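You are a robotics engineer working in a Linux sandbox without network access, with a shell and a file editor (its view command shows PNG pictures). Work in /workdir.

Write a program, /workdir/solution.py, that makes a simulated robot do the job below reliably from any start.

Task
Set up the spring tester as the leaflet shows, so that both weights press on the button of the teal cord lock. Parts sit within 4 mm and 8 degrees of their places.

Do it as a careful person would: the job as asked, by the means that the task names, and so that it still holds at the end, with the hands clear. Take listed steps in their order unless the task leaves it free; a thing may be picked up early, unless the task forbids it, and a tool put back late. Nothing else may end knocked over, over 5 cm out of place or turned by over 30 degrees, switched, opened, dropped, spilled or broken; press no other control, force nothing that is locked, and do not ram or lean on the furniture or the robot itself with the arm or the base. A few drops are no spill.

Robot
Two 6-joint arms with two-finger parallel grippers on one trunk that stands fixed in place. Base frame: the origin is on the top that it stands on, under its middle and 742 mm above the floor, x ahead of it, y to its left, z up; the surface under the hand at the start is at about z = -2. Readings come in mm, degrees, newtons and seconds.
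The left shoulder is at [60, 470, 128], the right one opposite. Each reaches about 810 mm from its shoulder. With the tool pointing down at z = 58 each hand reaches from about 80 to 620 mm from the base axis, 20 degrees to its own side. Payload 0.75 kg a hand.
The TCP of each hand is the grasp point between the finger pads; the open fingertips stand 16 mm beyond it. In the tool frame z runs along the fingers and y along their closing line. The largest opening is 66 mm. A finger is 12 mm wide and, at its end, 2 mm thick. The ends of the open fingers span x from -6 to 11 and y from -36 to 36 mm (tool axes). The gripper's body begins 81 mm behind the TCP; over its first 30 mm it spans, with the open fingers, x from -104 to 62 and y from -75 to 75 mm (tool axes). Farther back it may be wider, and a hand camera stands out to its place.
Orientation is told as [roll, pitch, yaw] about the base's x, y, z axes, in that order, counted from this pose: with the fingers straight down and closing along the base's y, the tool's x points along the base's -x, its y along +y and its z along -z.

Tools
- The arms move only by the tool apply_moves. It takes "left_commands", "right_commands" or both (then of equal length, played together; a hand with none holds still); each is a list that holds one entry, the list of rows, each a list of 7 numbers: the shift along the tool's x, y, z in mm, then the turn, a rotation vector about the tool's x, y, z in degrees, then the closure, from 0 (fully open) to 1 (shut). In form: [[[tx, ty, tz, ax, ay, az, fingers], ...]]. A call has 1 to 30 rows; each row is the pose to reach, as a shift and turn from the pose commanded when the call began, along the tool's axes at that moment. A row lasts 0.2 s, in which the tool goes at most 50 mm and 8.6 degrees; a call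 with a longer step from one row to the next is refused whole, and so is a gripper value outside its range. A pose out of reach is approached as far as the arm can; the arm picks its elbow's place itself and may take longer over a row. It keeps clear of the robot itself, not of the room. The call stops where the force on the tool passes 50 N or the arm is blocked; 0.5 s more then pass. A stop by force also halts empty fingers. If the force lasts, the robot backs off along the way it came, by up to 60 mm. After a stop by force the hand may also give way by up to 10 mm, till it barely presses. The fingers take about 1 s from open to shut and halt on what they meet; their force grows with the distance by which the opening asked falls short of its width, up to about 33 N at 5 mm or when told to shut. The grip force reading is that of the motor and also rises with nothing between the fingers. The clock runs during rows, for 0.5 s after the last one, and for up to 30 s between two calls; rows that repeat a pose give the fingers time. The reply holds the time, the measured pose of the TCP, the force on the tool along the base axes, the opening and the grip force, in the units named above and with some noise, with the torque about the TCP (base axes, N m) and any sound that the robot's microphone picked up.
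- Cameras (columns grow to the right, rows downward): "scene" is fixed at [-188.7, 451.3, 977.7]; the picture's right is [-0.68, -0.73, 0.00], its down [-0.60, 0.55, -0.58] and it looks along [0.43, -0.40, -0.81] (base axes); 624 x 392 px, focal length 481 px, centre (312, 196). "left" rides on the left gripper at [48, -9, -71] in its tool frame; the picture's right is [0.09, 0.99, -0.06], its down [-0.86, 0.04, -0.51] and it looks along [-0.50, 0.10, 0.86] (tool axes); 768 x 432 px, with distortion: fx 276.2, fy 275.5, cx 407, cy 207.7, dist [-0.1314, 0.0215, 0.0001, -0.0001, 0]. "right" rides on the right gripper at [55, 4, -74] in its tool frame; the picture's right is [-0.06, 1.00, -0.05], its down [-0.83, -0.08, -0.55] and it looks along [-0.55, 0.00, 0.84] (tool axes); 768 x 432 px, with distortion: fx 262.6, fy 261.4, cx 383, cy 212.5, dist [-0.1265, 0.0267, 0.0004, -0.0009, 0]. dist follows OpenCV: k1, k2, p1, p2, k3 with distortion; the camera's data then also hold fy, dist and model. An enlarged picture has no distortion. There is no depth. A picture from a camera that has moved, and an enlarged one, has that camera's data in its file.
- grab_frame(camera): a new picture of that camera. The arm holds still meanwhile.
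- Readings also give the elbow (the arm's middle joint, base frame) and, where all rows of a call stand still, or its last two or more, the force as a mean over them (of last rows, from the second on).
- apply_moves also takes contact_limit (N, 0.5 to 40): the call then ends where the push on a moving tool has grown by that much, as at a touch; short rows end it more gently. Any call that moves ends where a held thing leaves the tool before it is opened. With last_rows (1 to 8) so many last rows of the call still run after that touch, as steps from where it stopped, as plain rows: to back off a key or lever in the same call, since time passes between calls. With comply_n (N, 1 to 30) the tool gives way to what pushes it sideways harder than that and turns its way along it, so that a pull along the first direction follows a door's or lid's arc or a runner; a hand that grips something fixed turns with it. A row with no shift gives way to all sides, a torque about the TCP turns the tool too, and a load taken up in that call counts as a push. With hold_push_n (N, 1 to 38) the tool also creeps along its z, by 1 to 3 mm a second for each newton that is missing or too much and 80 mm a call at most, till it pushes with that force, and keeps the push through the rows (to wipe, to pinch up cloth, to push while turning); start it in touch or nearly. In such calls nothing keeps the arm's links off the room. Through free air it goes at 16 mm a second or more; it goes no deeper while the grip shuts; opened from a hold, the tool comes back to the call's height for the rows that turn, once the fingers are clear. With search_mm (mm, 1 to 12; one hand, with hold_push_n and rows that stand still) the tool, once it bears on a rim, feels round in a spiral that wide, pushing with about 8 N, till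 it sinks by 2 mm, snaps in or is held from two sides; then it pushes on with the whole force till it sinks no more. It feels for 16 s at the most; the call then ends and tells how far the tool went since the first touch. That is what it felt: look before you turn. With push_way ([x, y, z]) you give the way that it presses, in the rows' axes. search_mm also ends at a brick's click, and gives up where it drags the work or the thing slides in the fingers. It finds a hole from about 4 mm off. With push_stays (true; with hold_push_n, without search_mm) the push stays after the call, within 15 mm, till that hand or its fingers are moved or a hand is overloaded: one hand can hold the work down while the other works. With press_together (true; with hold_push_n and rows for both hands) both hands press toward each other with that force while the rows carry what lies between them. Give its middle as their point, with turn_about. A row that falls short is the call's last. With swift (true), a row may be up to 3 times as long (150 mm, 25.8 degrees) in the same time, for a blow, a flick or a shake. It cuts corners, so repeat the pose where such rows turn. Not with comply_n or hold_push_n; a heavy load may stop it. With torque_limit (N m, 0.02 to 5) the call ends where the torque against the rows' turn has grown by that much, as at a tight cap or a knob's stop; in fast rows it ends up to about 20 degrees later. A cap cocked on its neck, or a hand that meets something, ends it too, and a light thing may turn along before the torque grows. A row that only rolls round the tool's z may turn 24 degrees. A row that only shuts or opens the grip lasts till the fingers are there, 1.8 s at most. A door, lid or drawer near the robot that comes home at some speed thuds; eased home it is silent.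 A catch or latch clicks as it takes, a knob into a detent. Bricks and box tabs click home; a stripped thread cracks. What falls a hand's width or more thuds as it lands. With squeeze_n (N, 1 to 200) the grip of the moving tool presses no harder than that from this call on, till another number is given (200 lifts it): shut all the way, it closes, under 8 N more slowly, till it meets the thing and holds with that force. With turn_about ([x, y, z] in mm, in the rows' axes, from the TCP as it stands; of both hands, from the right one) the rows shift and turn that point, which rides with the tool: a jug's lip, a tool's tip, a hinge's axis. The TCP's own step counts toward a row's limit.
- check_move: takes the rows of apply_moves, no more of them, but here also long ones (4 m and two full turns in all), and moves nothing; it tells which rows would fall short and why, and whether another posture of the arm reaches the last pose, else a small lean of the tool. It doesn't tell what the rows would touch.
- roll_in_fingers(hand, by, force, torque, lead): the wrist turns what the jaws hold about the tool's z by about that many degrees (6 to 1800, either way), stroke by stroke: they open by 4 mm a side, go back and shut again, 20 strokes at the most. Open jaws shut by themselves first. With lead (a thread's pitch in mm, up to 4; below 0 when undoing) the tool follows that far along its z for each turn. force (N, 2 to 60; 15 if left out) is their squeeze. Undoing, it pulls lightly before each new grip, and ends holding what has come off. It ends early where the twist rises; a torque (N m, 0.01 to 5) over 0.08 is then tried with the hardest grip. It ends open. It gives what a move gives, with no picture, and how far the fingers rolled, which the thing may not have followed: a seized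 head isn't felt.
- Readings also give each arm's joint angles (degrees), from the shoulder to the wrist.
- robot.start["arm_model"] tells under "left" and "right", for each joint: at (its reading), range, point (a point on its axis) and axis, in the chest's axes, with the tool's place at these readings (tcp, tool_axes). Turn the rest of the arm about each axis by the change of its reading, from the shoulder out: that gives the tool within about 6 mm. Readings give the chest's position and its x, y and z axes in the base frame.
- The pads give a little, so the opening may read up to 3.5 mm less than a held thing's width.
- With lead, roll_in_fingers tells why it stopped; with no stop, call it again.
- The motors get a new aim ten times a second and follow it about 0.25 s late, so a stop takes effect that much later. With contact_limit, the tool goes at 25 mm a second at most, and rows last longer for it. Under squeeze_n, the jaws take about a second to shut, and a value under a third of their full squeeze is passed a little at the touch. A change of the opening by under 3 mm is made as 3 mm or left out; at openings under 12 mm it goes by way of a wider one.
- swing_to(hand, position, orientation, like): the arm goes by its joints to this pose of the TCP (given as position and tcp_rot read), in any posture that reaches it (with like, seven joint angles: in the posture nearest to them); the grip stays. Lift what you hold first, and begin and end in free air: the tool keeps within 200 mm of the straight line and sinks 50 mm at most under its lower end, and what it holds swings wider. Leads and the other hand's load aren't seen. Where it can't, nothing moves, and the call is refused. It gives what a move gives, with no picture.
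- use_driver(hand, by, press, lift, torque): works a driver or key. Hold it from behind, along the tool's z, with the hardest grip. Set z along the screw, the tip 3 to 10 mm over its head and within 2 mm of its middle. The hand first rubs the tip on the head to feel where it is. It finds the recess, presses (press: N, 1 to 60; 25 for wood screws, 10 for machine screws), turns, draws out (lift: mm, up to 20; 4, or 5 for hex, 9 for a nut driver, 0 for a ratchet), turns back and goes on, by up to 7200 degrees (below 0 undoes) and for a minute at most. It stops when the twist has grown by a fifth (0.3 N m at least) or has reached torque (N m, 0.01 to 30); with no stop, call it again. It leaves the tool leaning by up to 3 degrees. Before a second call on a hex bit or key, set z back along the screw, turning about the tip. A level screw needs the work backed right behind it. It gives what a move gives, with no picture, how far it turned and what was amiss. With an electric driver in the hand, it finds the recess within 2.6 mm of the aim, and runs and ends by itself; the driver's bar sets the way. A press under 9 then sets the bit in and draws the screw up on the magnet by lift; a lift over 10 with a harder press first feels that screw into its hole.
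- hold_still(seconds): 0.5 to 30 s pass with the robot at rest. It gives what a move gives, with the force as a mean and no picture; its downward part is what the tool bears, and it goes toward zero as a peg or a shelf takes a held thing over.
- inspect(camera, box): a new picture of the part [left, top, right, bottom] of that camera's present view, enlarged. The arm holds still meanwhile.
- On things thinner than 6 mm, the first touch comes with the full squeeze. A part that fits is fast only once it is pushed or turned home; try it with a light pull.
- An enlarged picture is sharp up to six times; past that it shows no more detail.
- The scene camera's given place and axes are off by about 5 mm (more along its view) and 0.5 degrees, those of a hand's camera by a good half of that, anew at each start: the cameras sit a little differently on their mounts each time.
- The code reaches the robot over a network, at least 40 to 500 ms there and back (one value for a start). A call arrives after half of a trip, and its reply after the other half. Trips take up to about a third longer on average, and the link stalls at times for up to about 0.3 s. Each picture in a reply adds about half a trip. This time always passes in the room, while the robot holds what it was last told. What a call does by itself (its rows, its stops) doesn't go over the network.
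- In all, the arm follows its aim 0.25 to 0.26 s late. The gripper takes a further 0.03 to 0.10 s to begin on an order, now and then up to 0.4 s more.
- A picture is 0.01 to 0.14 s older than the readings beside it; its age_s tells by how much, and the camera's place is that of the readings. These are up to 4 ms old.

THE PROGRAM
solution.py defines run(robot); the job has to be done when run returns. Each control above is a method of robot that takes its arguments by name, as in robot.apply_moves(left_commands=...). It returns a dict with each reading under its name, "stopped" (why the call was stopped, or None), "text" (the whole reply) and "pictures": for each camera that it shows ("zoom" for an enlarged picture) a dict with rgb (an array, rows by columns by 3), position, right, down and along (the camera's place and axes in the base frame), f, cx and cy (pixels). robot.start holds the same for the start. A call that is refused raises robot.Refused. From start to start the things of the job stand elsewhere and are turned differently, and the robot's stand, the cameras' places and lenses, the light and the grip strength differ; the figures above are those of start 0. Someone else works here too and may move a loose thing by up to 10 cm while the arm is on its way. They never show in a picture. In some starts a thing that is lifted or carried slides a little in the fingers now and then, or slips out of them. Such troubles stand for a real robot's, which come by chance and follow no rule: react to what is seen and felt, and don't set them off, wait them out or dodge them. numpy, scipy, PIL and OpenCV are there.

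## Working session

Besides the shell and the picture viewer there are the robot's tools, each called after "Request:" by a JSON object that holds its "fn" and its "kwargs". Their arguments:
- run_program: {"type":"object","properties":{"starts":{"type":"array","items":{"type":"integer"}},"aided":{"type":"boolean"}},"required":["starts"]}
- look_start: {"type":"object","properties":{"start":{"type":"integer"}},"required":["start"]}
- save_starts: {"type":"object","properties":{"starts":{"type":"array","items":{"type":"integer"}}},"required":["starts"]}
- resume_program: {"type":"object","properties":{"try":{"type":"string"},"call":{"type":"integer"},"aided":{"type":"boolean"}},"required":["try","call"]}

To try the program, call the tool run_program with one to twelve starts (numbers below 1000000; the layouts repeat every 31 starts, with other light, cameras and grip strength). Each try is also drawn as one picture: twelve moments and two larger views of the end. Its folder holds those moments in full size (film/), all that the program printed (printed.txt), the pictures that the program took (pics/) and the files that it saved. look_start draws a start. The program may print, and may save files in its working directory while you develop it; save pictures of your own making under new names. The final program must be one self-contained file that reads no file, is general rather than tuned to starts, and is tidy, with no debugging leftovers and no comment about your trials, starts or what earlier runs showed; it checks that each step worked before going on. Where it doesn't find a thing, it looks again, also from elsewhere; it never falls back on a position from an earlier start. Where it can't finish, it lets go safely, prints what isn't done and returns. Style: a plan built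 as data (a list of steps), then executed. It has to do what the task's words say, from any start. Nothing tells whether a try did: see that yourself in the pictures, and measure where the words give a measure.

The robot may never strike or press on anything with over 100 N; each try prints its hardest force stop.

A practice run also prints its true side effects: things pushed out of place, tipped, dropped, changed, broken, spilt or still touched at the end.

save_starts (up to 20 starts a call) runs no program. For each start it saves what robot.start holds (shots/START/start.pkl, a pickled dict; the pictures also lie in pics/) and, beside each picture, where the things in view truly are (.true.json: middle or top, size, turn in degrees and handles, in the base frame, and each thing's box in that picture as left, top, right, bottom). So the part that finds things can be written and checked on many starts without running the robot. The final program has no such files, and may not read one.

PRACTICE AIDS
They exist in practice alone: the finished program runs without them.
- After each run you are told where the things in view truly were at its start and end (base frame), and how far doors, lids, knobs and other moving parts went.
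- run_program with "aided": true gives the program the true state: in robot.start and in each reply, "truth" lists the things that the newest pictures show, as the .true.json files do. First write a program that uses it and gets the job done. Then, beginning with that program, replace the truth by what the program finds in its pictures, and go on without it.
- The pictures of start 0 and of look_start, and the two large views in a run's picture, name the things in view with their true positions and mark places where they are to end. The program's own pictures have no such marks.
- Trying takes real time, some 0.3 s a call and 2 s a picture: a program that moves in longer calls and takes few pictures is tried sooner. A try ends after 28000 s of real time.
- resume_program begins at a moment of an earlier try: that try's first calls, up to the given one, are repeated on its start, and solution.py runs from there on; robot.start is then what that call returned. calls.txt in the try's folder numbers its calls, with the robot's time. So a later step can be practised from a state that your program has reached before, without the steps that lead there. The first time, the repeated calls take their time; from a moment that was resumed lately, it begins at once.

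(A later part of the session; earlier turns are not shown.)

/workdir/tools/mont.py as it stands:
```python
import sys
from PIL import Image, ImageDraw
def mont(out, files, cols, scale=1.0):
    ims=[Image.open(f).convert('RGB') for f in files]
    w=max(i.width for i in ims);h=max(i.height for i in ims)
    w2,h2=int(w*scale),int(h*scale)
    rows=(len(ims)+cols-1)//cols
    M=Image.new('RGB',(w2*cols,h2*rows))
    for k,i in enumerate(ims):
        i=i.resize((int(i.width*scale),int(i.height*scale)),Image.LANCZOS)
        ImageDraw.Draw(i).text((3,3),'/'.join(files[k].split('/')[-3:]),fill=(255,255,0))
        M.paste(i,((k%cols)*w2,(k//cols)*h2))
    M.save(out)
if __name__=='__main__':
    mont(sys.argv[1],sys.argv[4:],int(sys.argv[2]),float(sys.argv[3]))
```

View /workdir/v/a.png

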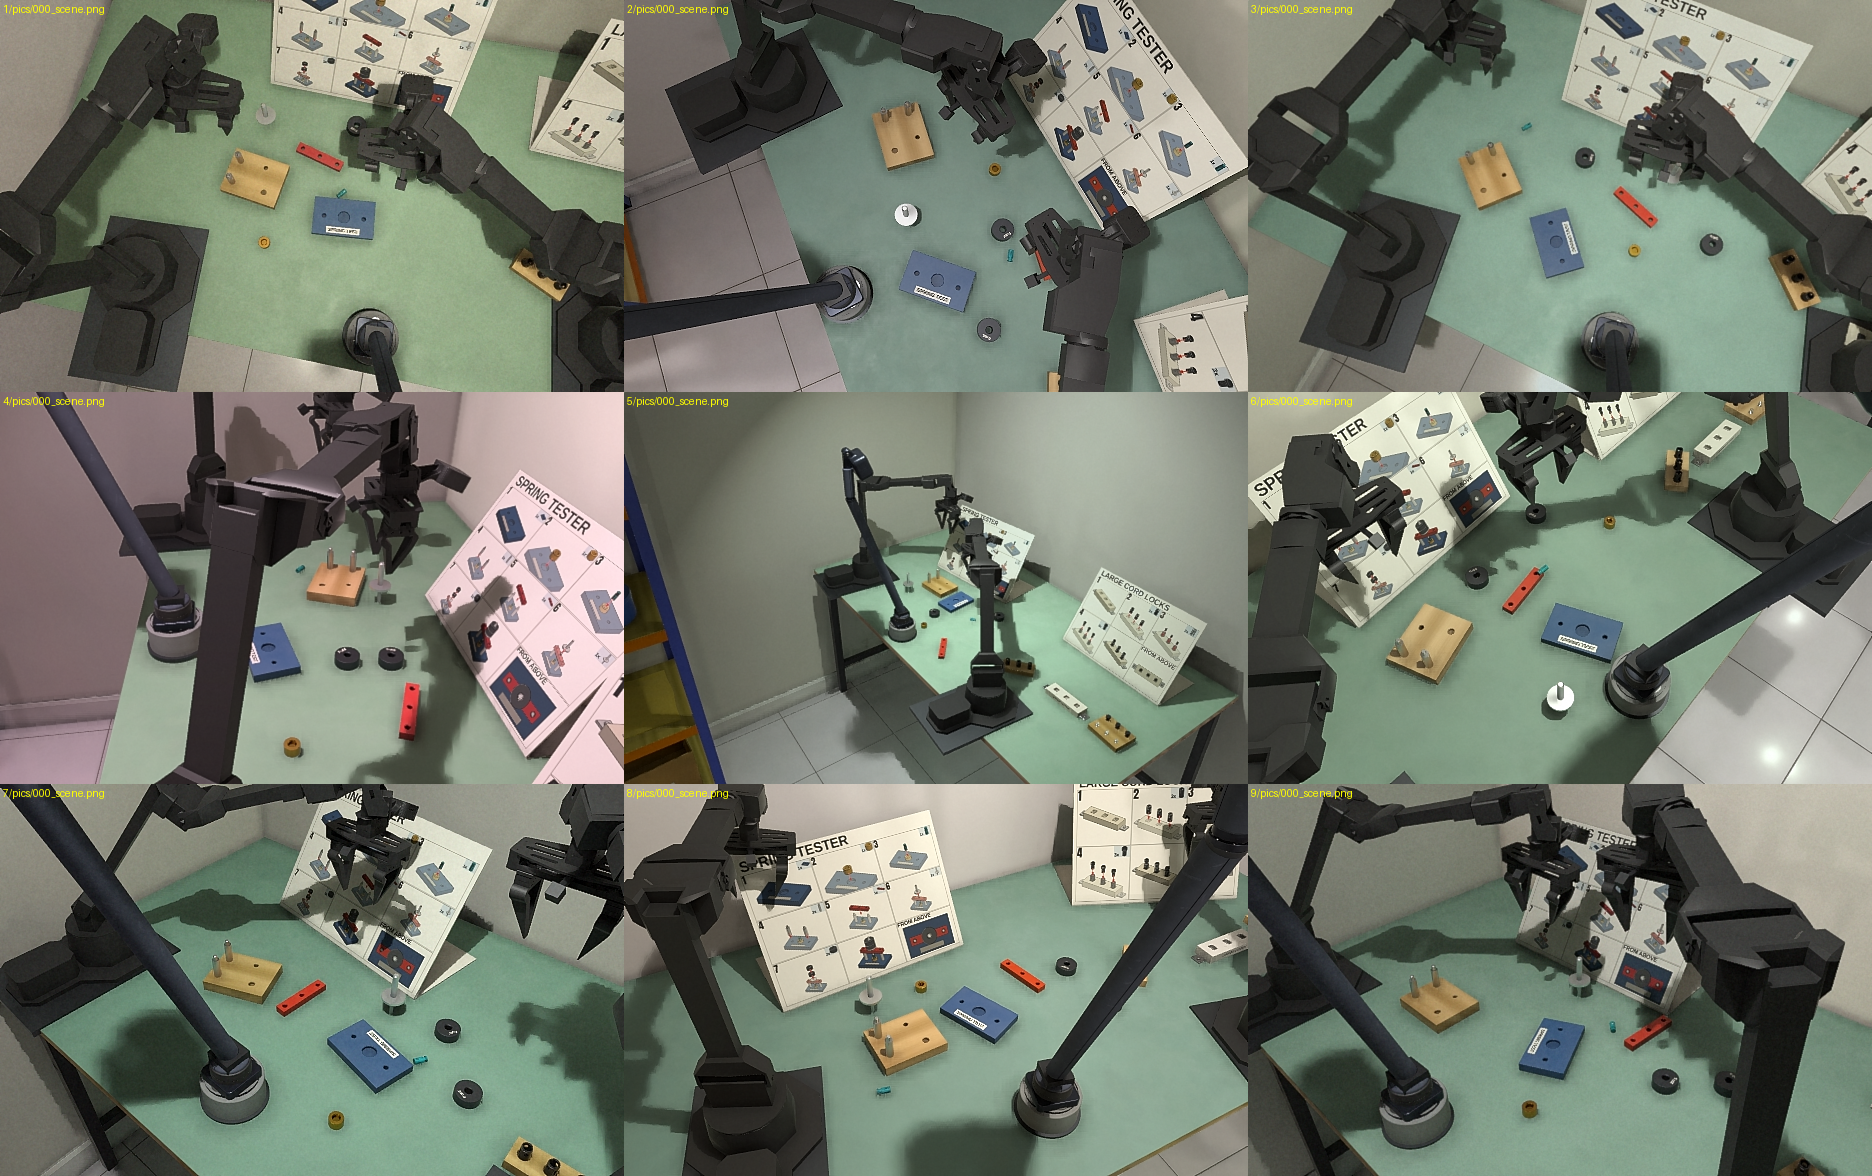

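```bash
cd /workdir; cat > tools/truths.py <<'E'
import json,sys,glob,os,pickle
names=set()
for s in sorted(int(x) for x in os.listdir('shots')):
    seen={}
    for c in ('scene','left','right'):
        for t in json.load(open(f'shots/{s}/pics/000_{c}.true.json'))['things']:
            seen[(t['name'],str(t.get('centre')))]=t
    st=pickle.load(open(f'shots/{s}/start.pkl','rb'))
    p=st['pictures']['scene']
    out=[]
    for t in seen.values():
        names.add((t['name'],str(t.get('size'))))
        if t['name'] in ('large lock barrel','leaflet','button rack') or 'size' not in t or 'large' in t['name']: continue
        out.append('%s(%d,%d,y%d%s)'%(t['name'].split()[-1],*t['centre'][:2],t['yaw'],',T%d'%t['tilt'] if t['tilt'] else ''))
        z=t['foot_top_z'][0]
    print(s,'z',z,'cam',p['position'].round(),round(p['f']),p['rgb'].shape[:2],'dist' in p,'L',[round(x) for x in st['left_position']],'R',[round(x) for x in st['right_position']]);print('    ',' '.join(out))
for n in sorted(names):print(n)
E
python3 tools/truths.py; python3 tools/mont.py v/a.png 3 1 $(for i in 10 11 12 13 14 15 16 17 18 19; do echo shots/$i/pics/000_scene.png; done); grep -o '{"name": "leaflet"[^}]*}' shots/1/pics/*true.json
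```

```text
0 z -2.0 cam [-189.  451.  978.] 481 (392, 624) False L [301, 404, 339] R [394, -470, 201]
     base(85,132,y-62) nest(316,24,y-153) lock(250,152,y-35,T90) post(308,350,y-25) post(354,368,y-52) bridge(384,136,y19) rod(289,318,y-3) weight(156,-151,y64) weight(216,-34,y-130) rack(220,-333,y-54) rack(346,320,y-68)
1 z -5.0 cam [ 30. 124. 933.] 439 (392, 624) False L [298, 332, 270] R [286, 7, 206]
     base(232,82,y-88) nest(156,240,y-152) lock(289,91,y-42,T90) post(275,329,y-178) post(324,320,y37) bridge(362,151,y-108) rod(429,281,y118) weight(357,-87,y7) weight(446,79,y-110) rack(291,283,y-101) rack(171,-334,y-119)
2 z -3.0 cam [ 122. -139.  965.] 491 (392, 624) False L [330, 126, 209] R [320, -148, 210]
     base(170,-63,y-48) nest(381,81,y-73) lock(322,-85,y53,T90) post(231,282,y127) post(280,272,y54) bridge(377,-110,y77) rod(175,75,y157) weight(331,-36,y6) weight(212,-189,y-50) rack(248,236,y-101) rack(263,-367,y-123)
3 z -8.0 cam [-68.  68. 941.] 469 (392, 624) False L [386, 374, 233] R [286, -9, 203]
     base(162,150,y31) nest(187,-9,y154) lock(408,285,y-40,T90) post(284,374,y-172) post(316,335,y-42) bridge(281,9,y-120) rod(361,-50,y13) weight(363,140,y1) weight(240,-159,y88) rack(268,328,y-141) rack(212,-328,y-146)
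4 z -9.0 cam [ 114. -776.  575.] 520 (392, 624) False L [304, 182, 268] R [335, -106, 204]
     base(157,-58,y-82) nest(171,-275,y152) lock(251,223,y-136,T90) post(314,191,y-18) post(360,171,y91) bridge(357,-231,y-113) rod(394,78,y-98) weight(289,-99,y-150) weight(363,-111,y168) rack(320,143,y-114)
5 z -8.0 cam [ -699. -1486.  1217.] 538 (392, 624) False L [339, 245, 255] R [283, -48, 203]
     base(284,76,y11) nest(92,-2,y48) lock(278,-55,y134,T90) post(253,249,y-20) post(302,259,y-114) bridge(85,-158,y54) rod(158,259,y-163) weight(167,49,y-160) weight(376,-97,y-128) rack(286,213,y-79) rack(256,-383,y-47)
6 z -3.0 cam [-171.  368.  855.] 538 (392, 624) False L [354, 222, 238] R [280, -62, 245]
     base(138,-10,y-155) nest(279,-241,y-163) lock(284,-55,y-26,T90) post(276,226,y-20) post(323,244,y-53) bridge(282,1,y102) rod(70,116,y176) weight(405,-150,y-164) weight(366,45,y79) rack(314,196,y-70)
7 z -4.0 cam [-299. -438.  704.] 538 (392, 624) False L [350, 38, 207] R [286, -306, 310]
     base(204,-109,y78) nest(69,-153,y-78) lock(253,-177,y149,T90) post(155,224,y45) post(201,243,y177) bridge(231,72,y176) rod(321,-71,y-3) weight(342,-177,y-23) weight(245,-274,y-108) rack(194,194,y-68) rack(201,-427,y-88)
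8 z -4.0 cam [-475.  286.  764.] 538 (392, 624) False L [406, 432, 231] R [394, -470, 202]
     base(229,55,y-141) nest(330,150,y39) lock(91,258,y-89,T90) post(153,240,y155) post(201,254,y-140) bridge(321,-65,y29) rod(291,257,y-158) weight(326,-165,y-127) rack(300,-310,y-28) rack(189,207,y-73)
9 z -3.0 cam [-258. -546.  650.] 538 (392, 624) False L [346, 68, 209] R [297, -190, 286]
     base(254,-49,y-156) nest(125,-118,y117) lock(375,-88,y43,T90) post(174,247,y41) post(224,246,y47) bridge(401,-150,y-7) rod(412,27,y161) weight(316,-242,y9) weight(378,-322,y82) rack(198,205,y-92) rack(272,-515,y-108)
10 z -3.0 cam [-259. -335.  666.] 425 (392, 624) False L [305, 287, 336] R [286, -16, 236]
     base(310,131,y-113) nest(129,80,y-144) lock(411,33,y45,T90) post(175,297,y25) post(210,334,y78) bridge(309,-41,y76) rod(233,-72,y-47) weight(403,-110,y-79) weight(47,-108,y32) rack(223,287,y-43)
11 z -2.0 cam [-371. -598. 1019.] 538 (392, 624) False L [341, 90, 246] R [306, -176, 262]
     base(261,-78,y70) nest(124,-80,y-99) lock(319,-101,y-170,T90) post(321,200,y-147) post(370,192,y98) bridge(279,-243,y-159) rod(212,175,y-166) weight(62,-263,y-146) weight(168,-219,y101) rack(338,155,y-100) rack(254,-476,y-98)
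12 z -8.0 cam [-256. -669. 1046.] 538 (392, 624) False L [348, 275, 232] R [286, -14, 203]
     base(258,35,y80) nest(66,-221,y26) lock(262,-120,y176,T90) post(290,274,y64) post(338,259,y105) bridge(299,-133,y55) rod(61,207,y70) weight(81,130,y-50) weight(358,35,y-14) rack(302,227,y-107) rack(307,-385,y-74)
13 z -4.0 cam [-374.  354.  719.] 538 (392, 624) False L [332, 255, 284] R [281, -58, 239]
     base(288,24,y-160) nest(99,-74,y-86) lock(114,66,y24,T90) post(234,191,y89) post(280,208,y178) bridge(233,-125,y-162) rod(221,296,y-148) weight(77,-259,y179) weight(335,-215,y92) rack(272,160,y-70) rack(272,-431,y-45)
14 z -10.0 cam [-380. -579. 1449.] 538 (392, 624) False L [362, 469, 278] R [287, 11, 201]
     base(142,212,y163) nest(58,273,y68) post(288,412,y129) post(338,408,y7) bridge(223,-118,y154) rod(281,131,y142) weight(312,258,y161) weight(281,4,y163) rack(309,368,y-94) rack(119,-312,y-117)
15 z -5.0 cam [ -51. -192. 1302.] 538 (392, 624) False L [312, 167, 266] R [342, -75, 206]
     base(248,-41,y-13) nest(404,-42,y-7) lock(195,252,y-51,T90) post(301,150,y-56) post(350,138,y105) bridge(191,-181,y-20) rod(406,66,y-11) weight(319,-227,y-95) weight(360,-154,y-53) rack(315,103,y-104) rack(224,-428,y-119)
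16 z -7.0 cam [-390. -636.  338.] 538 (392, 624) False L [273, 228, 308] R [348, -40, 204]
     base(183,64,y-108) nest(288,95,y124) lock(215,-42,y-118,T90) post(45,274,y90) post(91,295,y-20) bridge(288,-121,y-66) rod(297,331,y161) weight(320,59,y-152) weight(174,-286,y-59) rack(86,246,y-65) rack(305,-439,y-60)
17 z -6.0 cam [-333. -758. 1064.] 538 (392, 624) False L [311, 169, 252] R [277, -80, 268]
     base(198,-39,y130) nest(303,31,y-12) lock(415,22,y-109,T90) post(251,181,y-6) post(300,170,y-61) bridge(236,-430,y10) rod(229,251,y-96) weight(298,-265,y-107) weight(251,-196,y63) rack(267,134,y-102)
18 z -1.0 cam [-44. 582. 810.] 538 (392, 624) False L [326, 364, 312] R [286, 5, 211]
     base(293,40,y49) nest(166,59,y-74) lock(250,188,y30,T90) post(331,298,y-170) post(380,307,y126) bridge(378,-165,y42) rod(346,402,y-46) weight(238,-151,y-28) weight(173,-226,y101) rack(363,261,y-80) rack(214,-334,y-120)
19 z -9.0 cam [-377.  409.  626.] 538 (392, 624) False L [353, 224, 234] R [347, -56, 202]
     base(281,-10,y-117) nest(263,-108,y171) lock(377,76,y130,T90) post(245,252,y78) post(284,283,y103) bridge(388,-147,y159) rod(165,-16,y-37) weight(310,-263,y17) weight(401,-35,y-98) rack(291,235,y-51)
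('barrel rack', '[112.0, 50.0, 18.0]')
('brass nest', '[24.0, 24.0, 16.0]')
('button rack', '[112.0, 84.0, 18.0]')
('cord lock', '[11.0, 11.0, 16.0]')
('guide bridge', '[108.0, 22.0, 14.0]')
('large lock barrel', '[14.0, 16.0, 27.0]')
('leaflet', '[420.0, 193.0, 265.0]')
('push rod', '[44.0, 44.0, 91.0]')
('ring weight', '[44.0, 44.0, 18.0]')
('teal lock button', 'None')
('tester base', '[130.0, 80.0, 18.0]')
('tester post', '[14.0, 14.0, 59.0]')
('tester rack', '[124.0, 100.0, 22.0]')
shots/1/pics/000_left.true.json:{"name": "leaflet", "centre": [607.0, 73.0, 128.0], "size": [420.0, 193.0, 265.0], "yaw": -94.0, "tilt": 0, "foot_top_z": [-5.0, 261.0], "box": [100, 221, 372, 425]}
shots/1/pics/000_right.true.json:{"name": "leaflet", "centre": [607.0, 73.0, 128.0], "size": [420.0, 193.0, 265.0], "yaw": -94.0, "tilt": 0, "foot_top_z": [-5.0, 261.0], "box": [249, 248, 625, 508]}
shots/1/pics/000_scene.true.json:{"name": "leaflet", "centre": [607.0, 73.0, 128.0], "size": [420.0, 193.0, 265.0], "yaw": -94.0, "tilt": 0, "foot_top_z": [-5.0, 261.0], "box": [271, 0, 498, 116]}
```

View /workdir/v/a.png

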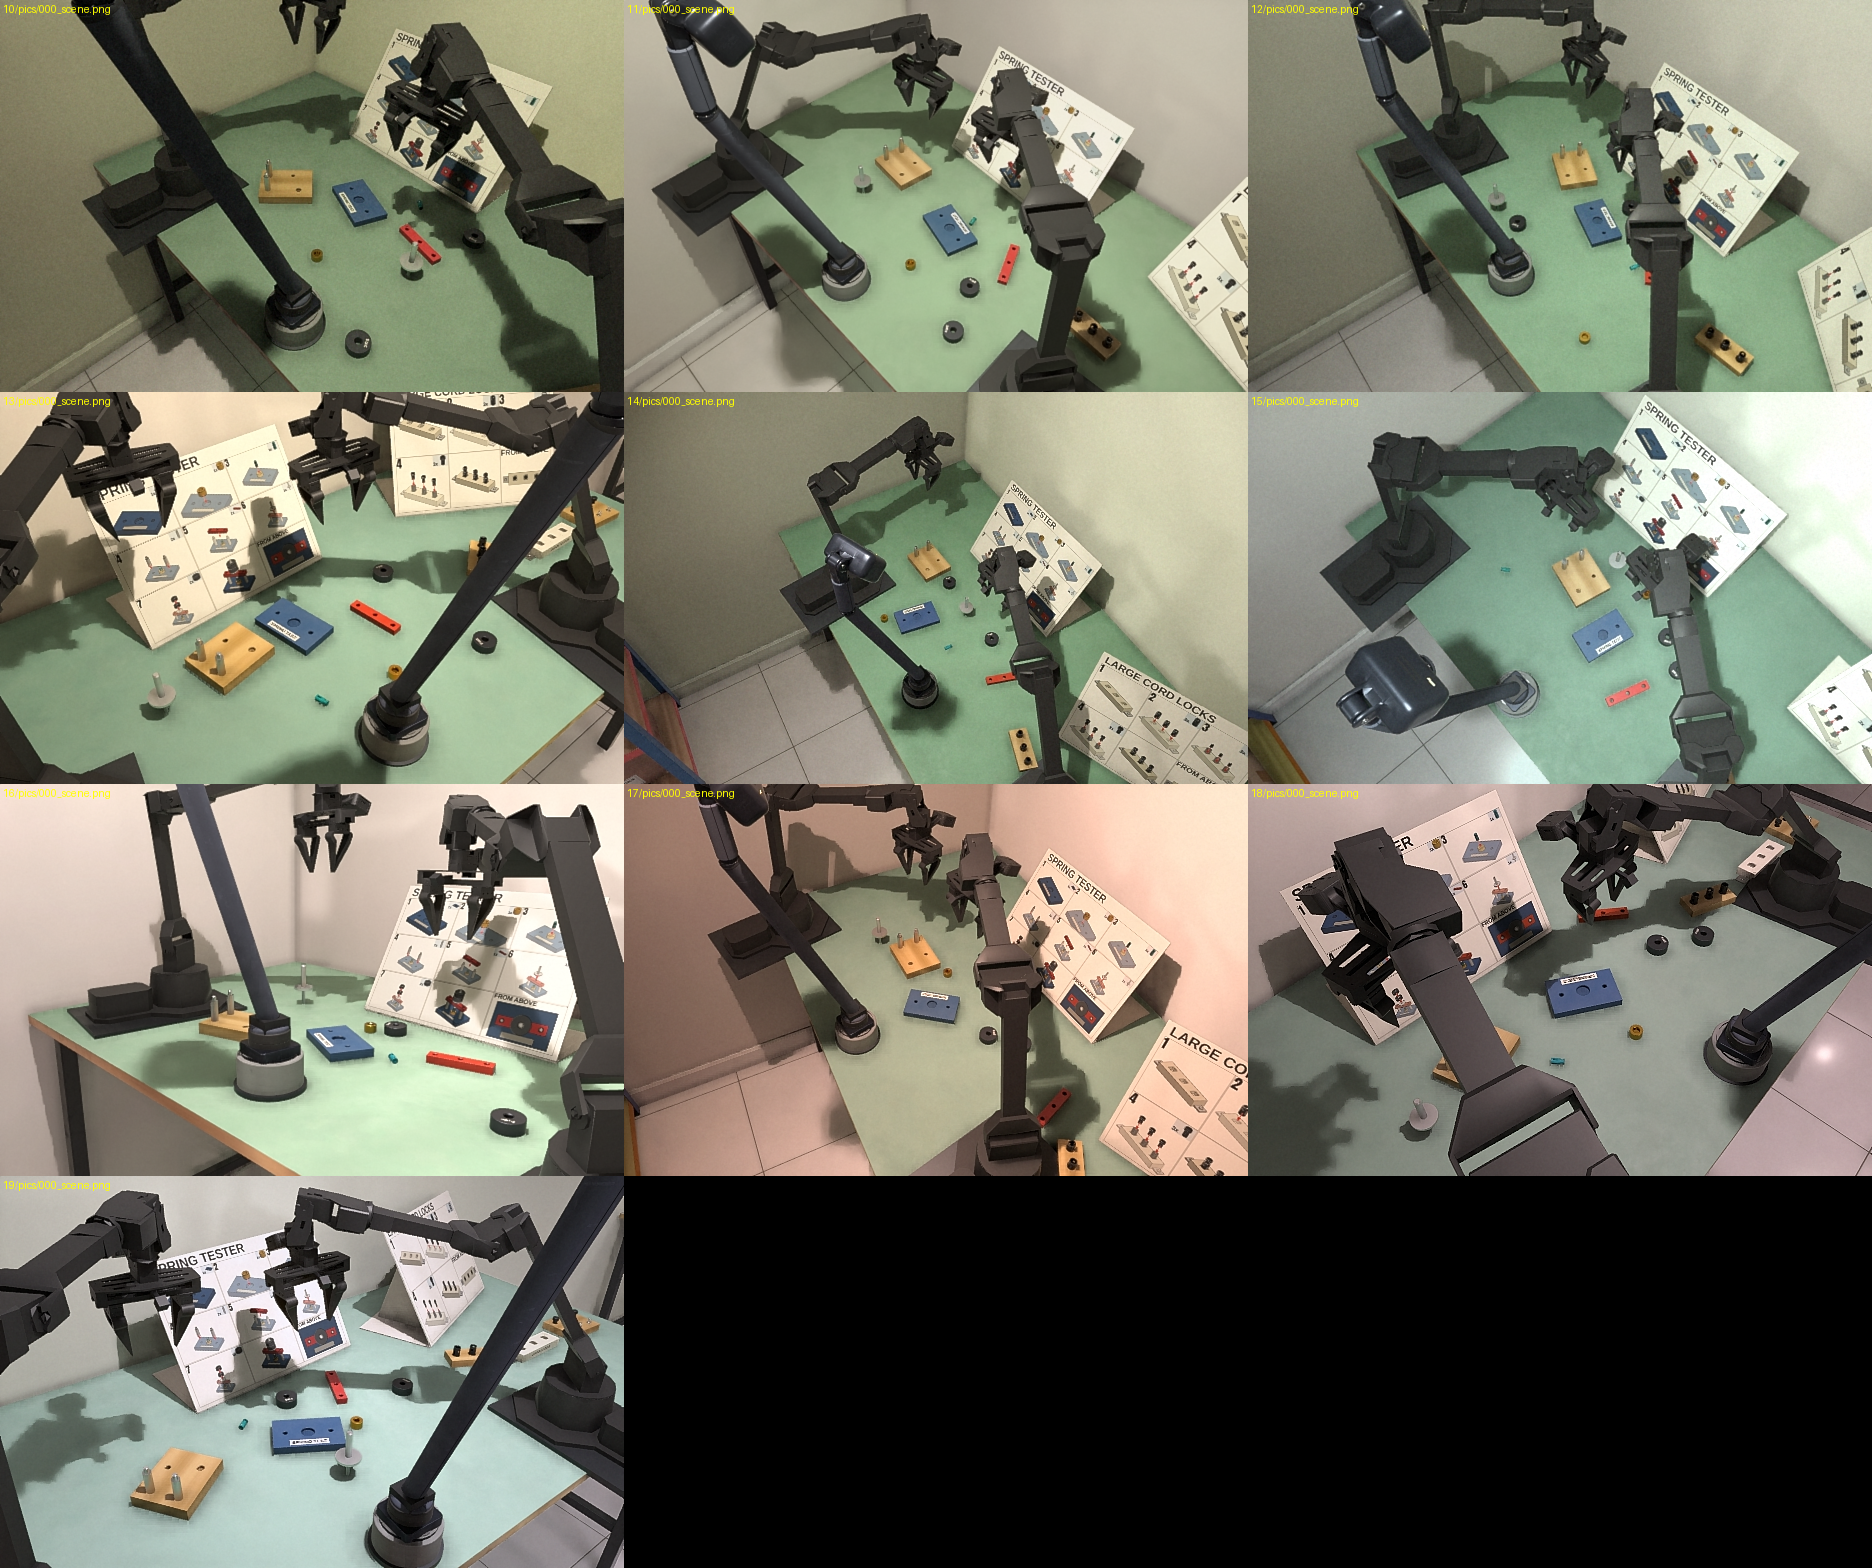

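```bash
cd /workdir; grep -oh '{"name": "teal lock button"[^}]*}' shots/[1-6]/pics/*true.json; grep -oh '{"name": "cord lock"[^}]*}' shots/[1-6]/pics/*scene.true.json; python3 - <<'E'
import pickle,numpy as np,json
from scipy.spatial.transform import Rotation as Ro
np.set_printoptions(suppress=True,precision=2,linewidth=200)
for s in range(20):
    st=pickle.load(open(f'shots/{s}/start.pkl','rb'))
    for h in ('left','right'):
        p=st['pictures'][h]
        R=Ro.from_euler('xyz',st[h+'_tcp_rot'],degrees=True).as_matrix()@np.diag([-1,1,-1])
        m=st['arm_model'][h]
        print(s,h,R.T@(p['position']-st[h+'_position']),R.T@p['along'],R.T@p['right'],p['f'],p['cx'],p['cy'],p['rgb'].shape,p.get('dist'),m['point'][1],np.abs(R-np.array(m['tool_axes']).T).max().round(3))
    print('     ',[ (t['centre'],t['yaw']) for t in json.load(open(f'shots/{s}/pics/000_scene.true.json'))['things'] if t['name']=='leaflet'])
E
python3 -c "import cv2,scipy,numpy,sys;print(cv2.__version__,scipy.__version__,numpy.__version__,sys.version)"; pip list 2>/dev/null
python3 tools/mont.py v/a.png 3 0.8 $(for i in 1 2 4 7 10 15; do echo shots/$i/pics/000_left.png shots/$i/pics/000_right.png; done)
```

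```text
{"name": "teal lock button", "centre": [280.0, 98.0, 1.0], "moves": "slides", "axis": [0.74, -0.67, 0.0], "now": -0.0, "shut_open": [0.0, 4.0], "box": [245, 77, 256, 89]}
{"name": "teal lock button", "centre": [280.0, 98.0, 1.0], "moves": "slides", "axis": [0.74, -0.67, 0.0], "now": -0.0, "shut_open": [0.0, 4.0], "box": [467, 47, 485, 68]}
{"name": "teal lock button", "centre": [280.0, 98.0, 1.0], "moves": "slides", "axis": [0.74, -0.67, 0.0], "now": -0.0, "shut_open": [0.0, 4.0]}
{"name": "teal lock button", "centre": [315.0, -94.0, 2.0], "moves": "slides", "axis": [0.6, 0.8, 0.0], "now": -0.0, "shut_open": [0.0, 4.0], "box": [144, 57, 163, 75]}
{"name": "teal lock button", "centre": [315.0, -94.0, 2.0], "moves": "slides", "axis": [0.6, 0.8, 0.0], "now": -0.0, "shut_open": [0.0, 4.0], "box": [430, 64, 447, 81]}
{"name": "teal lock button", "centre": [315.0, -94.0, 2.0], "moves": "slides", "axis": [0.6, 0.8, 0.0], "now": -0.0, "shut_open": [0.0, 4.0]}
{"name": "teal lock button", "centre": [399.0, 292.0, -2.0], "moves": "slides", "axis": [0.76, -0.65, 0.0], "now": -0.0, "shut_open": [0.0, 4.0], "box": [303, 88, 315, 103]}
{"name": "teal lock button", "centre": [399.0, 292.0, -2.0], "moves": "slides", "axis": [0.76, -0.65, 0.0], "now": -0.0, "shut_open": [0.0, 4.0], "box": [587, 202, 602, 214]}
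{"name": "teal lock button", "centre": [399.0, 292.0, -2.0], "moves": "slides", "axis": [0.76, -0.65, 0.0], "now": -0.0, "shut_open": [0.0, 4.0]}
{"name": "teal lock button", "centre": [260.0, 231.0, -3.0], "moves": "slides", "axis": [-0.72, -0.7, 0.0], "now": -0.0, "shut_open": [0.0, 4.0], "box": [462, 56, 473, 70]}
{"name": "teal lock button", "centre": [260.0, 231.0, -3.0], "moves": "slides", "axis": [-0.72, -0.7, 0.0], "now": -0.0, "shut_open": [0.0, 4.0]}
{"name": "teal lock button", "centre": [260.0, 231.0, -3.0], "moves": "slides", "axis": [-0.72, -0.7, 0.0], "now": -0.0, "shut_open": [0.0, 4.0]}
{"name": "teal lock button", "centre": [286.0, -64.0, -3.0], "moves": "slides", "axis": [-0.69, 0.72, 0.0], "now": -0.0, "shut_open": [0.0, 4.0], "box": [207, 36, 220, 50]}
{"name": "teal lock button", "centre": [286.0, -64.0, -3.0], "moves": "slides", "axis": [-0.69, 0.72, 0.0], "now": -0.0, "shut_open": [0.0, 4.0], "box": [343, 110, 357, 125]}
{"name": "teal lock button", "centre": [286.0, -64.0, -3.0], "moves": "slides", "axis": [-0.69, 0.72, 0.0], "now": -0.0, "shut_open": [0.0, 4.0]}
{"name": "teal lock button", "centre": [284.0, -44.0, 17.0], "moves": "slides", "axis": [0.01, -1.0, 0.0], "now": -0.0, "shut_open": [0.0, 4.0], "box": [148, -12, 173, 5]}
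{"name": "teal lock button", "centre": [284.0, -44.0, 17.0], "moves": "slides", "axis": [0.01, -1.0, 0.0], "now": -0.0, "shut_open": [0.0, 4.0], "box": [385, 53, 403, 66]}
{"name": "teal lock button", "centre": [284.0, -44.0, 17.0], "moves": "slides", "axis": [0.01, -1.0, 0.0], "now": -0.0, "shut_open": [0.0, 4.0]}
{"name": "cord lock", "centre": [289.0, 91.0, 1.0], "size": [11.0, 11.0, 16.0], "yaw": -42.0, "tilt": 90, "foot_top_z": [-5.0, 6.0], "box": [338, 188, 347, 197]}
{"name": "cord lock", "centre": [322.0, -85.0, 2.0], "size": [11.0, 11.0, 16.0], "yaw": 53.0, "tilt": 90, "foot_top_z": [-3.0, 7.0], "box": [384, 249, 390, 259]}
{"name": "cord lock", "centre": [408.0, 285.0, -2.0], "size": [11.0, 11.0, 16.0], "yaw": -40.0, "tilt": 90, "foot_top_z": [-8.0, 3.0], "box": [276, 122, 284, 130]}
{"name": "cord lock", "centre": [251.0, 223.0, -3.0], "size": [11.0, 11.0, 16.0], "yaw": -136.0, "tilt": 90, "foot_top_z": [-9.0, 2.0], "box": [295, 174, 303, 181]}
{"name": "cord lock", "centre": [278.0, -55.0, -3.0], "size": [11.0, 11.0, 16.0], "yaw": 134.0, "tilt": 90, "foot_top_z": [-8.0, 3.0]}
{"name": "cord lock", "centre": [284.0, -55.0, 17.0], "size": [11.0, 11.0, 16.0], "yaw": -26.0, "tilt": 90, "foot_top_z": [11.0, 22.0], "box": [291, 172, 301, 182]}
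0 left [ 48.6   -8.83 -70.98] [-0.5   0.1   0.86] [ 0.09  0.99 -0.06] 276.2 407.0 207.7 (432, 768, 3) [-0.13  0.02  0.   -0.    0.  ] [60.0, 470.0, 0.0] 0.001
0 right [ 55.26   2.69 -72.27] [-0.55  0.01  0.84] [-0.06  1.   -0.05] 262.6 383.0 212.5 (432, 768, 3) [-0.13  0.03  0.   -0.    0.  ] [60.0, -470.0, 0.0] 0.001
      [([484.0, -556.0, 131.0], -97.0)]
1 left [ 49.3   -8.18 -69.12] [-0.62  0.04  0.79] [0.13 0.99 0.04] 220.7 389.0 218.1 (432, 768, 3) [-0.06  0.02 -0.   -0.    0.  ] [60.0, 470.0, 0.0] 0.001
1 right [ 51.89   4.75 -70.59] [-0.6   0.01  0.8 ] [-0.07  1.   -0.06] 299.0 381.1 218.5 (432, 768, 3) [-0.11  0.01  0.   -0.    0.  ] [60.0, -470.0, 0.0] 0.001
      [([607.0, 73.0, 128.0], -94.0)]
2 left [ 45.6   -2.5  -70.65] [-0.58  0.04  0.81] [ 0.06  1.   -0.  ] 247.3 371.2 218.9 (432, 768, 3) [-0.1   0.04 -0.   -0.    0.  ] [60.0, 470.0, 0.0] 0.001
2 right [ 54.51   3.55 -71.4 ] [-0.57 -0.06  0.82] [-0.04  1.    0.04] 316.1 374.7 203.0 (432, 768, 3) [-0.12  0.01  0.    0.    0.  ] [60.0, -470.0, 0.0] 0.001
      [([607.0, 55.0, 129.0], -91.0)]
3 left [ 51.17  -4.1  -70.07] [-0.63  0.06  0.77] [ 0.09  1.   -0.01] 234.1 389.1 218.2 (432, 768, 3) [-0.1   0.03 -0.   -0.    0.  ] [60.0, 470.0, 0.0] 0.001
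3 right [ 53.5    7.83 -71.95] [-0.54 -0.03  0.84] [-0.04  1.    0.01] 236.9 381.4 215.7 (432, 768, 3) [-0.09  0.03  0.   -0.    0.  ] [60.0, -470.0, 0.0] 0.0
      [([547.0, 4.0, 125.0], -102.0)]
4 left [ 48.04  -6.39 -68.64] [-0.57 -0.02  0.82] [0.09 0.99 0.09] 262.5 394.2 210.7 (432, 768, 3) [-0.11  0.01  0.   -0.    0.  ] [60.0, 470.0, 0.0] 0.001
4 right [ 52.44   6.62 -72.09] [-0.57 -0.06  0.82] [-0.14  0.99 -0.03] 250.8 399.6 217.7 (432, 768, 3) [-0.11  0.04 -0.    0.    0.  ] [60.0, -470.0, 0.0] 0.001
      [([587.0, -131.0, 124.0], -90.0)]
5 left [ 57.4   -4.25 -75.08] [-0.57 -0.03  0.82] [0.1  0.99 0.1 ] 249.4 406.3 215.0 (432, 768, 3) [-0.07  0.03  0.   -0.    0.  ] [60.0, 470.0, 0.0] 0.001
5 right [ 48.48  -0.85 -69.83] [-0.52  0.    0.85] [-0.11  0.99 -0.07] 256.7 361.6 216.5 (432, 768, 3) [-0.08  0.04  0.    0.    0.  ] [60.0, -470.0, 0.0] 0.001
      [([509.0, 201.0, 125.0], -78.0)]
6 left [ 47.22  -6.6  -70.39] [-0.59 -0.02  0.81] [0.07 0.99 0.08] 250.4 383.9 215.8 (432, 768, 3) [-0.12  0.04 -0.    0.    0.  ] [60.0, 470.0, 0.0] 0.001
6 right [ 52.98   2.84 -67.33] [-0.63 -0.06  0.77] [-0.1   0.99  0.  ] 315.4 383.0 217.3 (432, 768, 3) [-0.12  0.01 -0.    0.    0.  ] [60.0, -470.0, 0.0] 0.001
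      [([555.0, 71.0, 130.0], -83.0)]
7 left [ 45.83  -7.33 -70.94] [-0.61  0.01  0.79] [0.1  0.99 0.07] 241.5 385.0 208.4 (432, 768, 3) [-0.11  0.03 -0.   -0.    0.  ] [60.0, 470.0, 0.0] 0.001
7 right [ 49.25   6.13 -73.1 ] [-0.59 -0.01  0.81] [-0.01  1.    0.  ] 282.8 369.5 219.0 (432, 768, 3) [-0.1   0.01  0.    0.    0.  ] [60.0, -470.0, 0.0] 0.001
      [([497.0, 111.0, 129.0], -98.0)]
8 left [ 53.56  -4.61 -72.4 ] [-0.53  0.06  0.85] [0.12 0.99 0.  ] 290.9 367.0 229.0 (432, 768, 3) [-0.13  0.03 -0.    0.    0.  ] [60.0, 470.0, 0.0] 0.001
8 right [ 51.65  -3.27 -67.63] [-0.62 -0.1   0.77] [-0.02  0.99  0.11] 239.7 376.0 222.9 (432, 768, 3) [-0.11  0.03  0.   -0.    0.  ] [60.0, -470.0, 0.0] 0.001
      [([477.0, 259.0, 128.0], -71.0), ([614.0, -492.0, 128.0], -98.0)]
9 left [ 48.43  -7.1  -70.77] [-0.57  0.04  0.82] [0.15 0.99 0.05] 234.6 366.1 217.7 (432, 768, 3) [-0.12  0.03  0.   -0.    0.  ] [60.0, 470.0, 0.0] 0.0
9 right [ 51.58   4.18 -71.45] [-0.61  0.02  0.79] [ 0.01  1.   -0.01] 238.8 392.6 217.5 (432, 768, 3) [-0.13  0.03 -0.    0.    0.  ] [60.0, -470.0, 0.0] 0.001
      [([568.0, 66.0, 129.0], -90.0)]
10 left [ 52.55  -8.79 -75.18] [-0.52  0.07  0.85] [ 0.14  0.99 -0.  ] 282.0 398.7 213.2 (432, 768, 3) [-0.09  0.02 -0.    0.    0.  ] [60.0, 470.0, 0.0] 0.001
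10 right [ 53.17   0.4  -68.64] [-0.51 -0.08  0.86] [-0.15  0.99  0.  ] 238.9 407.0 211.0 (432, 768, 3) [-0.08  0.03  0.    0.    0.  ] [60.0, -470.0, 0.0] 0.001
      [([589.0, 133.0, 129.0], -93.0)]
11 left [ 51.4   -6.02 -68.72] [-0.61 -0.01  0.79] [0.   1.   0.01] 253.8 392.5 212.4 (432, 768, 3) [-0.08  0.01 -0.    0.    0.  ] [60.0, 470.0, 0.0] 0.001
11 right [ 48.24   5.97 -69.82] [-0.5  -0.05  0.86] [-0.01  1.    0.06] 246.7 395.4 218.3 (432, 768, 3) [-0.11  0.04  0.    0.    0.  ] [60.0, -470.0, 0.0] 0.001
      [([560.0, -102.0, 131.0], -98.0)]
12 left [ 51.94   1.09 -72.09] [-0.58  0.07  0.81] [ 0.04  1.   -0.05] 240.6 361.0 216.7 (432, 768, 3) [-0.06  0.03 -0.    0.    0.  ] [60.0, 470.0, 0.0] 0.001
12 right [ 55.8    6.57 -72.18] [-0.51  0.01  0.86] [ 0.01  1.   -0.01] 259.9 376.4 217.9 (432, 768, 3) [-0.13  0.04  0.   -0.    0.  ] [60.0, -470.0, 0.0] 0.001
      [([539.0, 19.0, 124.0], -83.0)]
13 left [ 53.28  -0.06 -74.98] [-0.52  0.08  0.85] [0.16 0.99 0.  ] 402.4 366.2 217.7 (432, 768, 3) [-0.13  0.01  0.   -0.    0.  ] [60.0, 470.0, 0.0] 0.001
13 right [ 56.77  -0.78 -71.21] [-0.58  0.03  0.82] [-0.08  0.99 -0.09] 243.3 370.3 215.7 (432, 768, 3) [-0.11  0.02 -0.    0.    0.  ] [60.0, -470.0, 0.0] 0.001
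      [([502.0, 91.0, 128.0], -78.0)]
14 left [ 53.22  -5.41 -68.88] [-0.56  0.01  0.83] [0.13 0.99 0.08] 293.1 387.5 225.3 (432, 768, 3) [-0.07  0.01 -0.    0.    0.  ] [60.0, 470.0, 0.0] 0.001
14 right [ 45.05  -3.03 -67.9 ] [-0.56 -0.06  0.83] [-0.05  1.    0.04] 218.5 392.0 216.6 (432, 768, 3) [-0.08  0.02 -0.   -0.    0.  ] [60.0, -470.0, 0.0] 0.001
      [([538.0, 110.0, 123.0], -95.0)]
15 left [ 49.49  -6.53 -72.73] [-0.57  0.03  0.82] [ 0.04  1.   -0.01] 279.2 364.7 216.0 (432, 768, 3) [-0.13  0.02 -0.   -0.    0.  ] [60.0, 470.0, 0.0] 0.001
15 right [ 50.28  -3.56 -68.45] [-0.61 -0.05  0.79] [-0.04  1.    0.03] 227.2 361.0 212.3 (432, 768, 3) [-0.07  0.02  0.    0.    0.  ] [60.0, -470.0, 0.0] 0.001
      [([609.0, 54.0, 127.0], -91.0)]
16 left [ 46.32  -6.71 -69.72] [-0.54  0.01  0.84] [-0.02  1.   -0.02] 238.2 407.0 215.8 (432, 768, 3) [-0.07  0.02 -0.   -0.    0.  ] [60.0, 470.0, 0.0] 0.001
16 right [ 44.95   2.34 -68.76] [-0.54 -0.08  0.84] [-0.07  1.    0.04] 260.2 380.4 221.8 (432, 768, 3) [-0.11  0.03  0.    0.    0.  ] [60.0, -470.0, 0.0] 0.001
      [([496.0, 13.0, 126.0], -83.0)]
17 left [ 50.78   0.15 -70.11] [-0.58  0.09  0.81] [ 0.09  1.   -0.04] 236.1 382.3 203.0 (432, 768, 3) [-0.07  0.03  0.    0.    0.  ] [60.0, 470.0, 0.0] 0.0
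17 right [ 54.85   1.75 -73.28] [-0.55 -0.1   0.83] [-0.03  0.99  0.1 ] 233.1 380.9 218.4 (432, 768, 3) [-0.09  0.01  0.    0.    0.  ] [60.0, -470.0, 0.0] 0.001
      [([558.0, -166.0, 127.0], -97.0)]
18 left [ 48.35  -2.54 -73.47] [-0.51  0.07  0.86] [ 0.06  1.   -0.05] 274.3 388.7 217.7 (432, 768, 3) [-0.11  0.03 -0.   -0.    0.  ] [60.0, 470.0, 0.0] 0.001
18 right [ 56.15   8.18 -71.6 ] [-0.52  0.02  0.85] [-0.03  1.   -0.04] 250.2 375.3 214.3 (432, 768, 3) [-0.09  0.04  0.   -0.    0.  ] [60.0, -470.0, 0.0] 0.001
      [([579.0, 119.0, 131.0], -102.0)]
19 left [ 50.59  -7.18 -69.75] [-0.61  0.08  0.79] [ 0.02  1.   -0.09] 253.6 370.5 221.6 (432, 768, 3) [-0.11  0.02  0.   -0.    0.  ] [60.0, 470.0, 0.0] 0.001
19 right [ 49.44  -0.77 -67.21] [-0.59 -0.02  0.81] [-0.13  0.99 -0.07] 270.2 375.3 219.9 (432, 768, 3) [-0.1   0.01 -0.    0.    0.  ] [60.0, -470.0, 0.0] 0.001
      [([586.0, -62.0, 124.0], -82.0)]
4.12.0 1.16.1 2.3.5 3.13.15 (main, Aug  5 2026, 12:25:43) [GCC 15.3.0]
```

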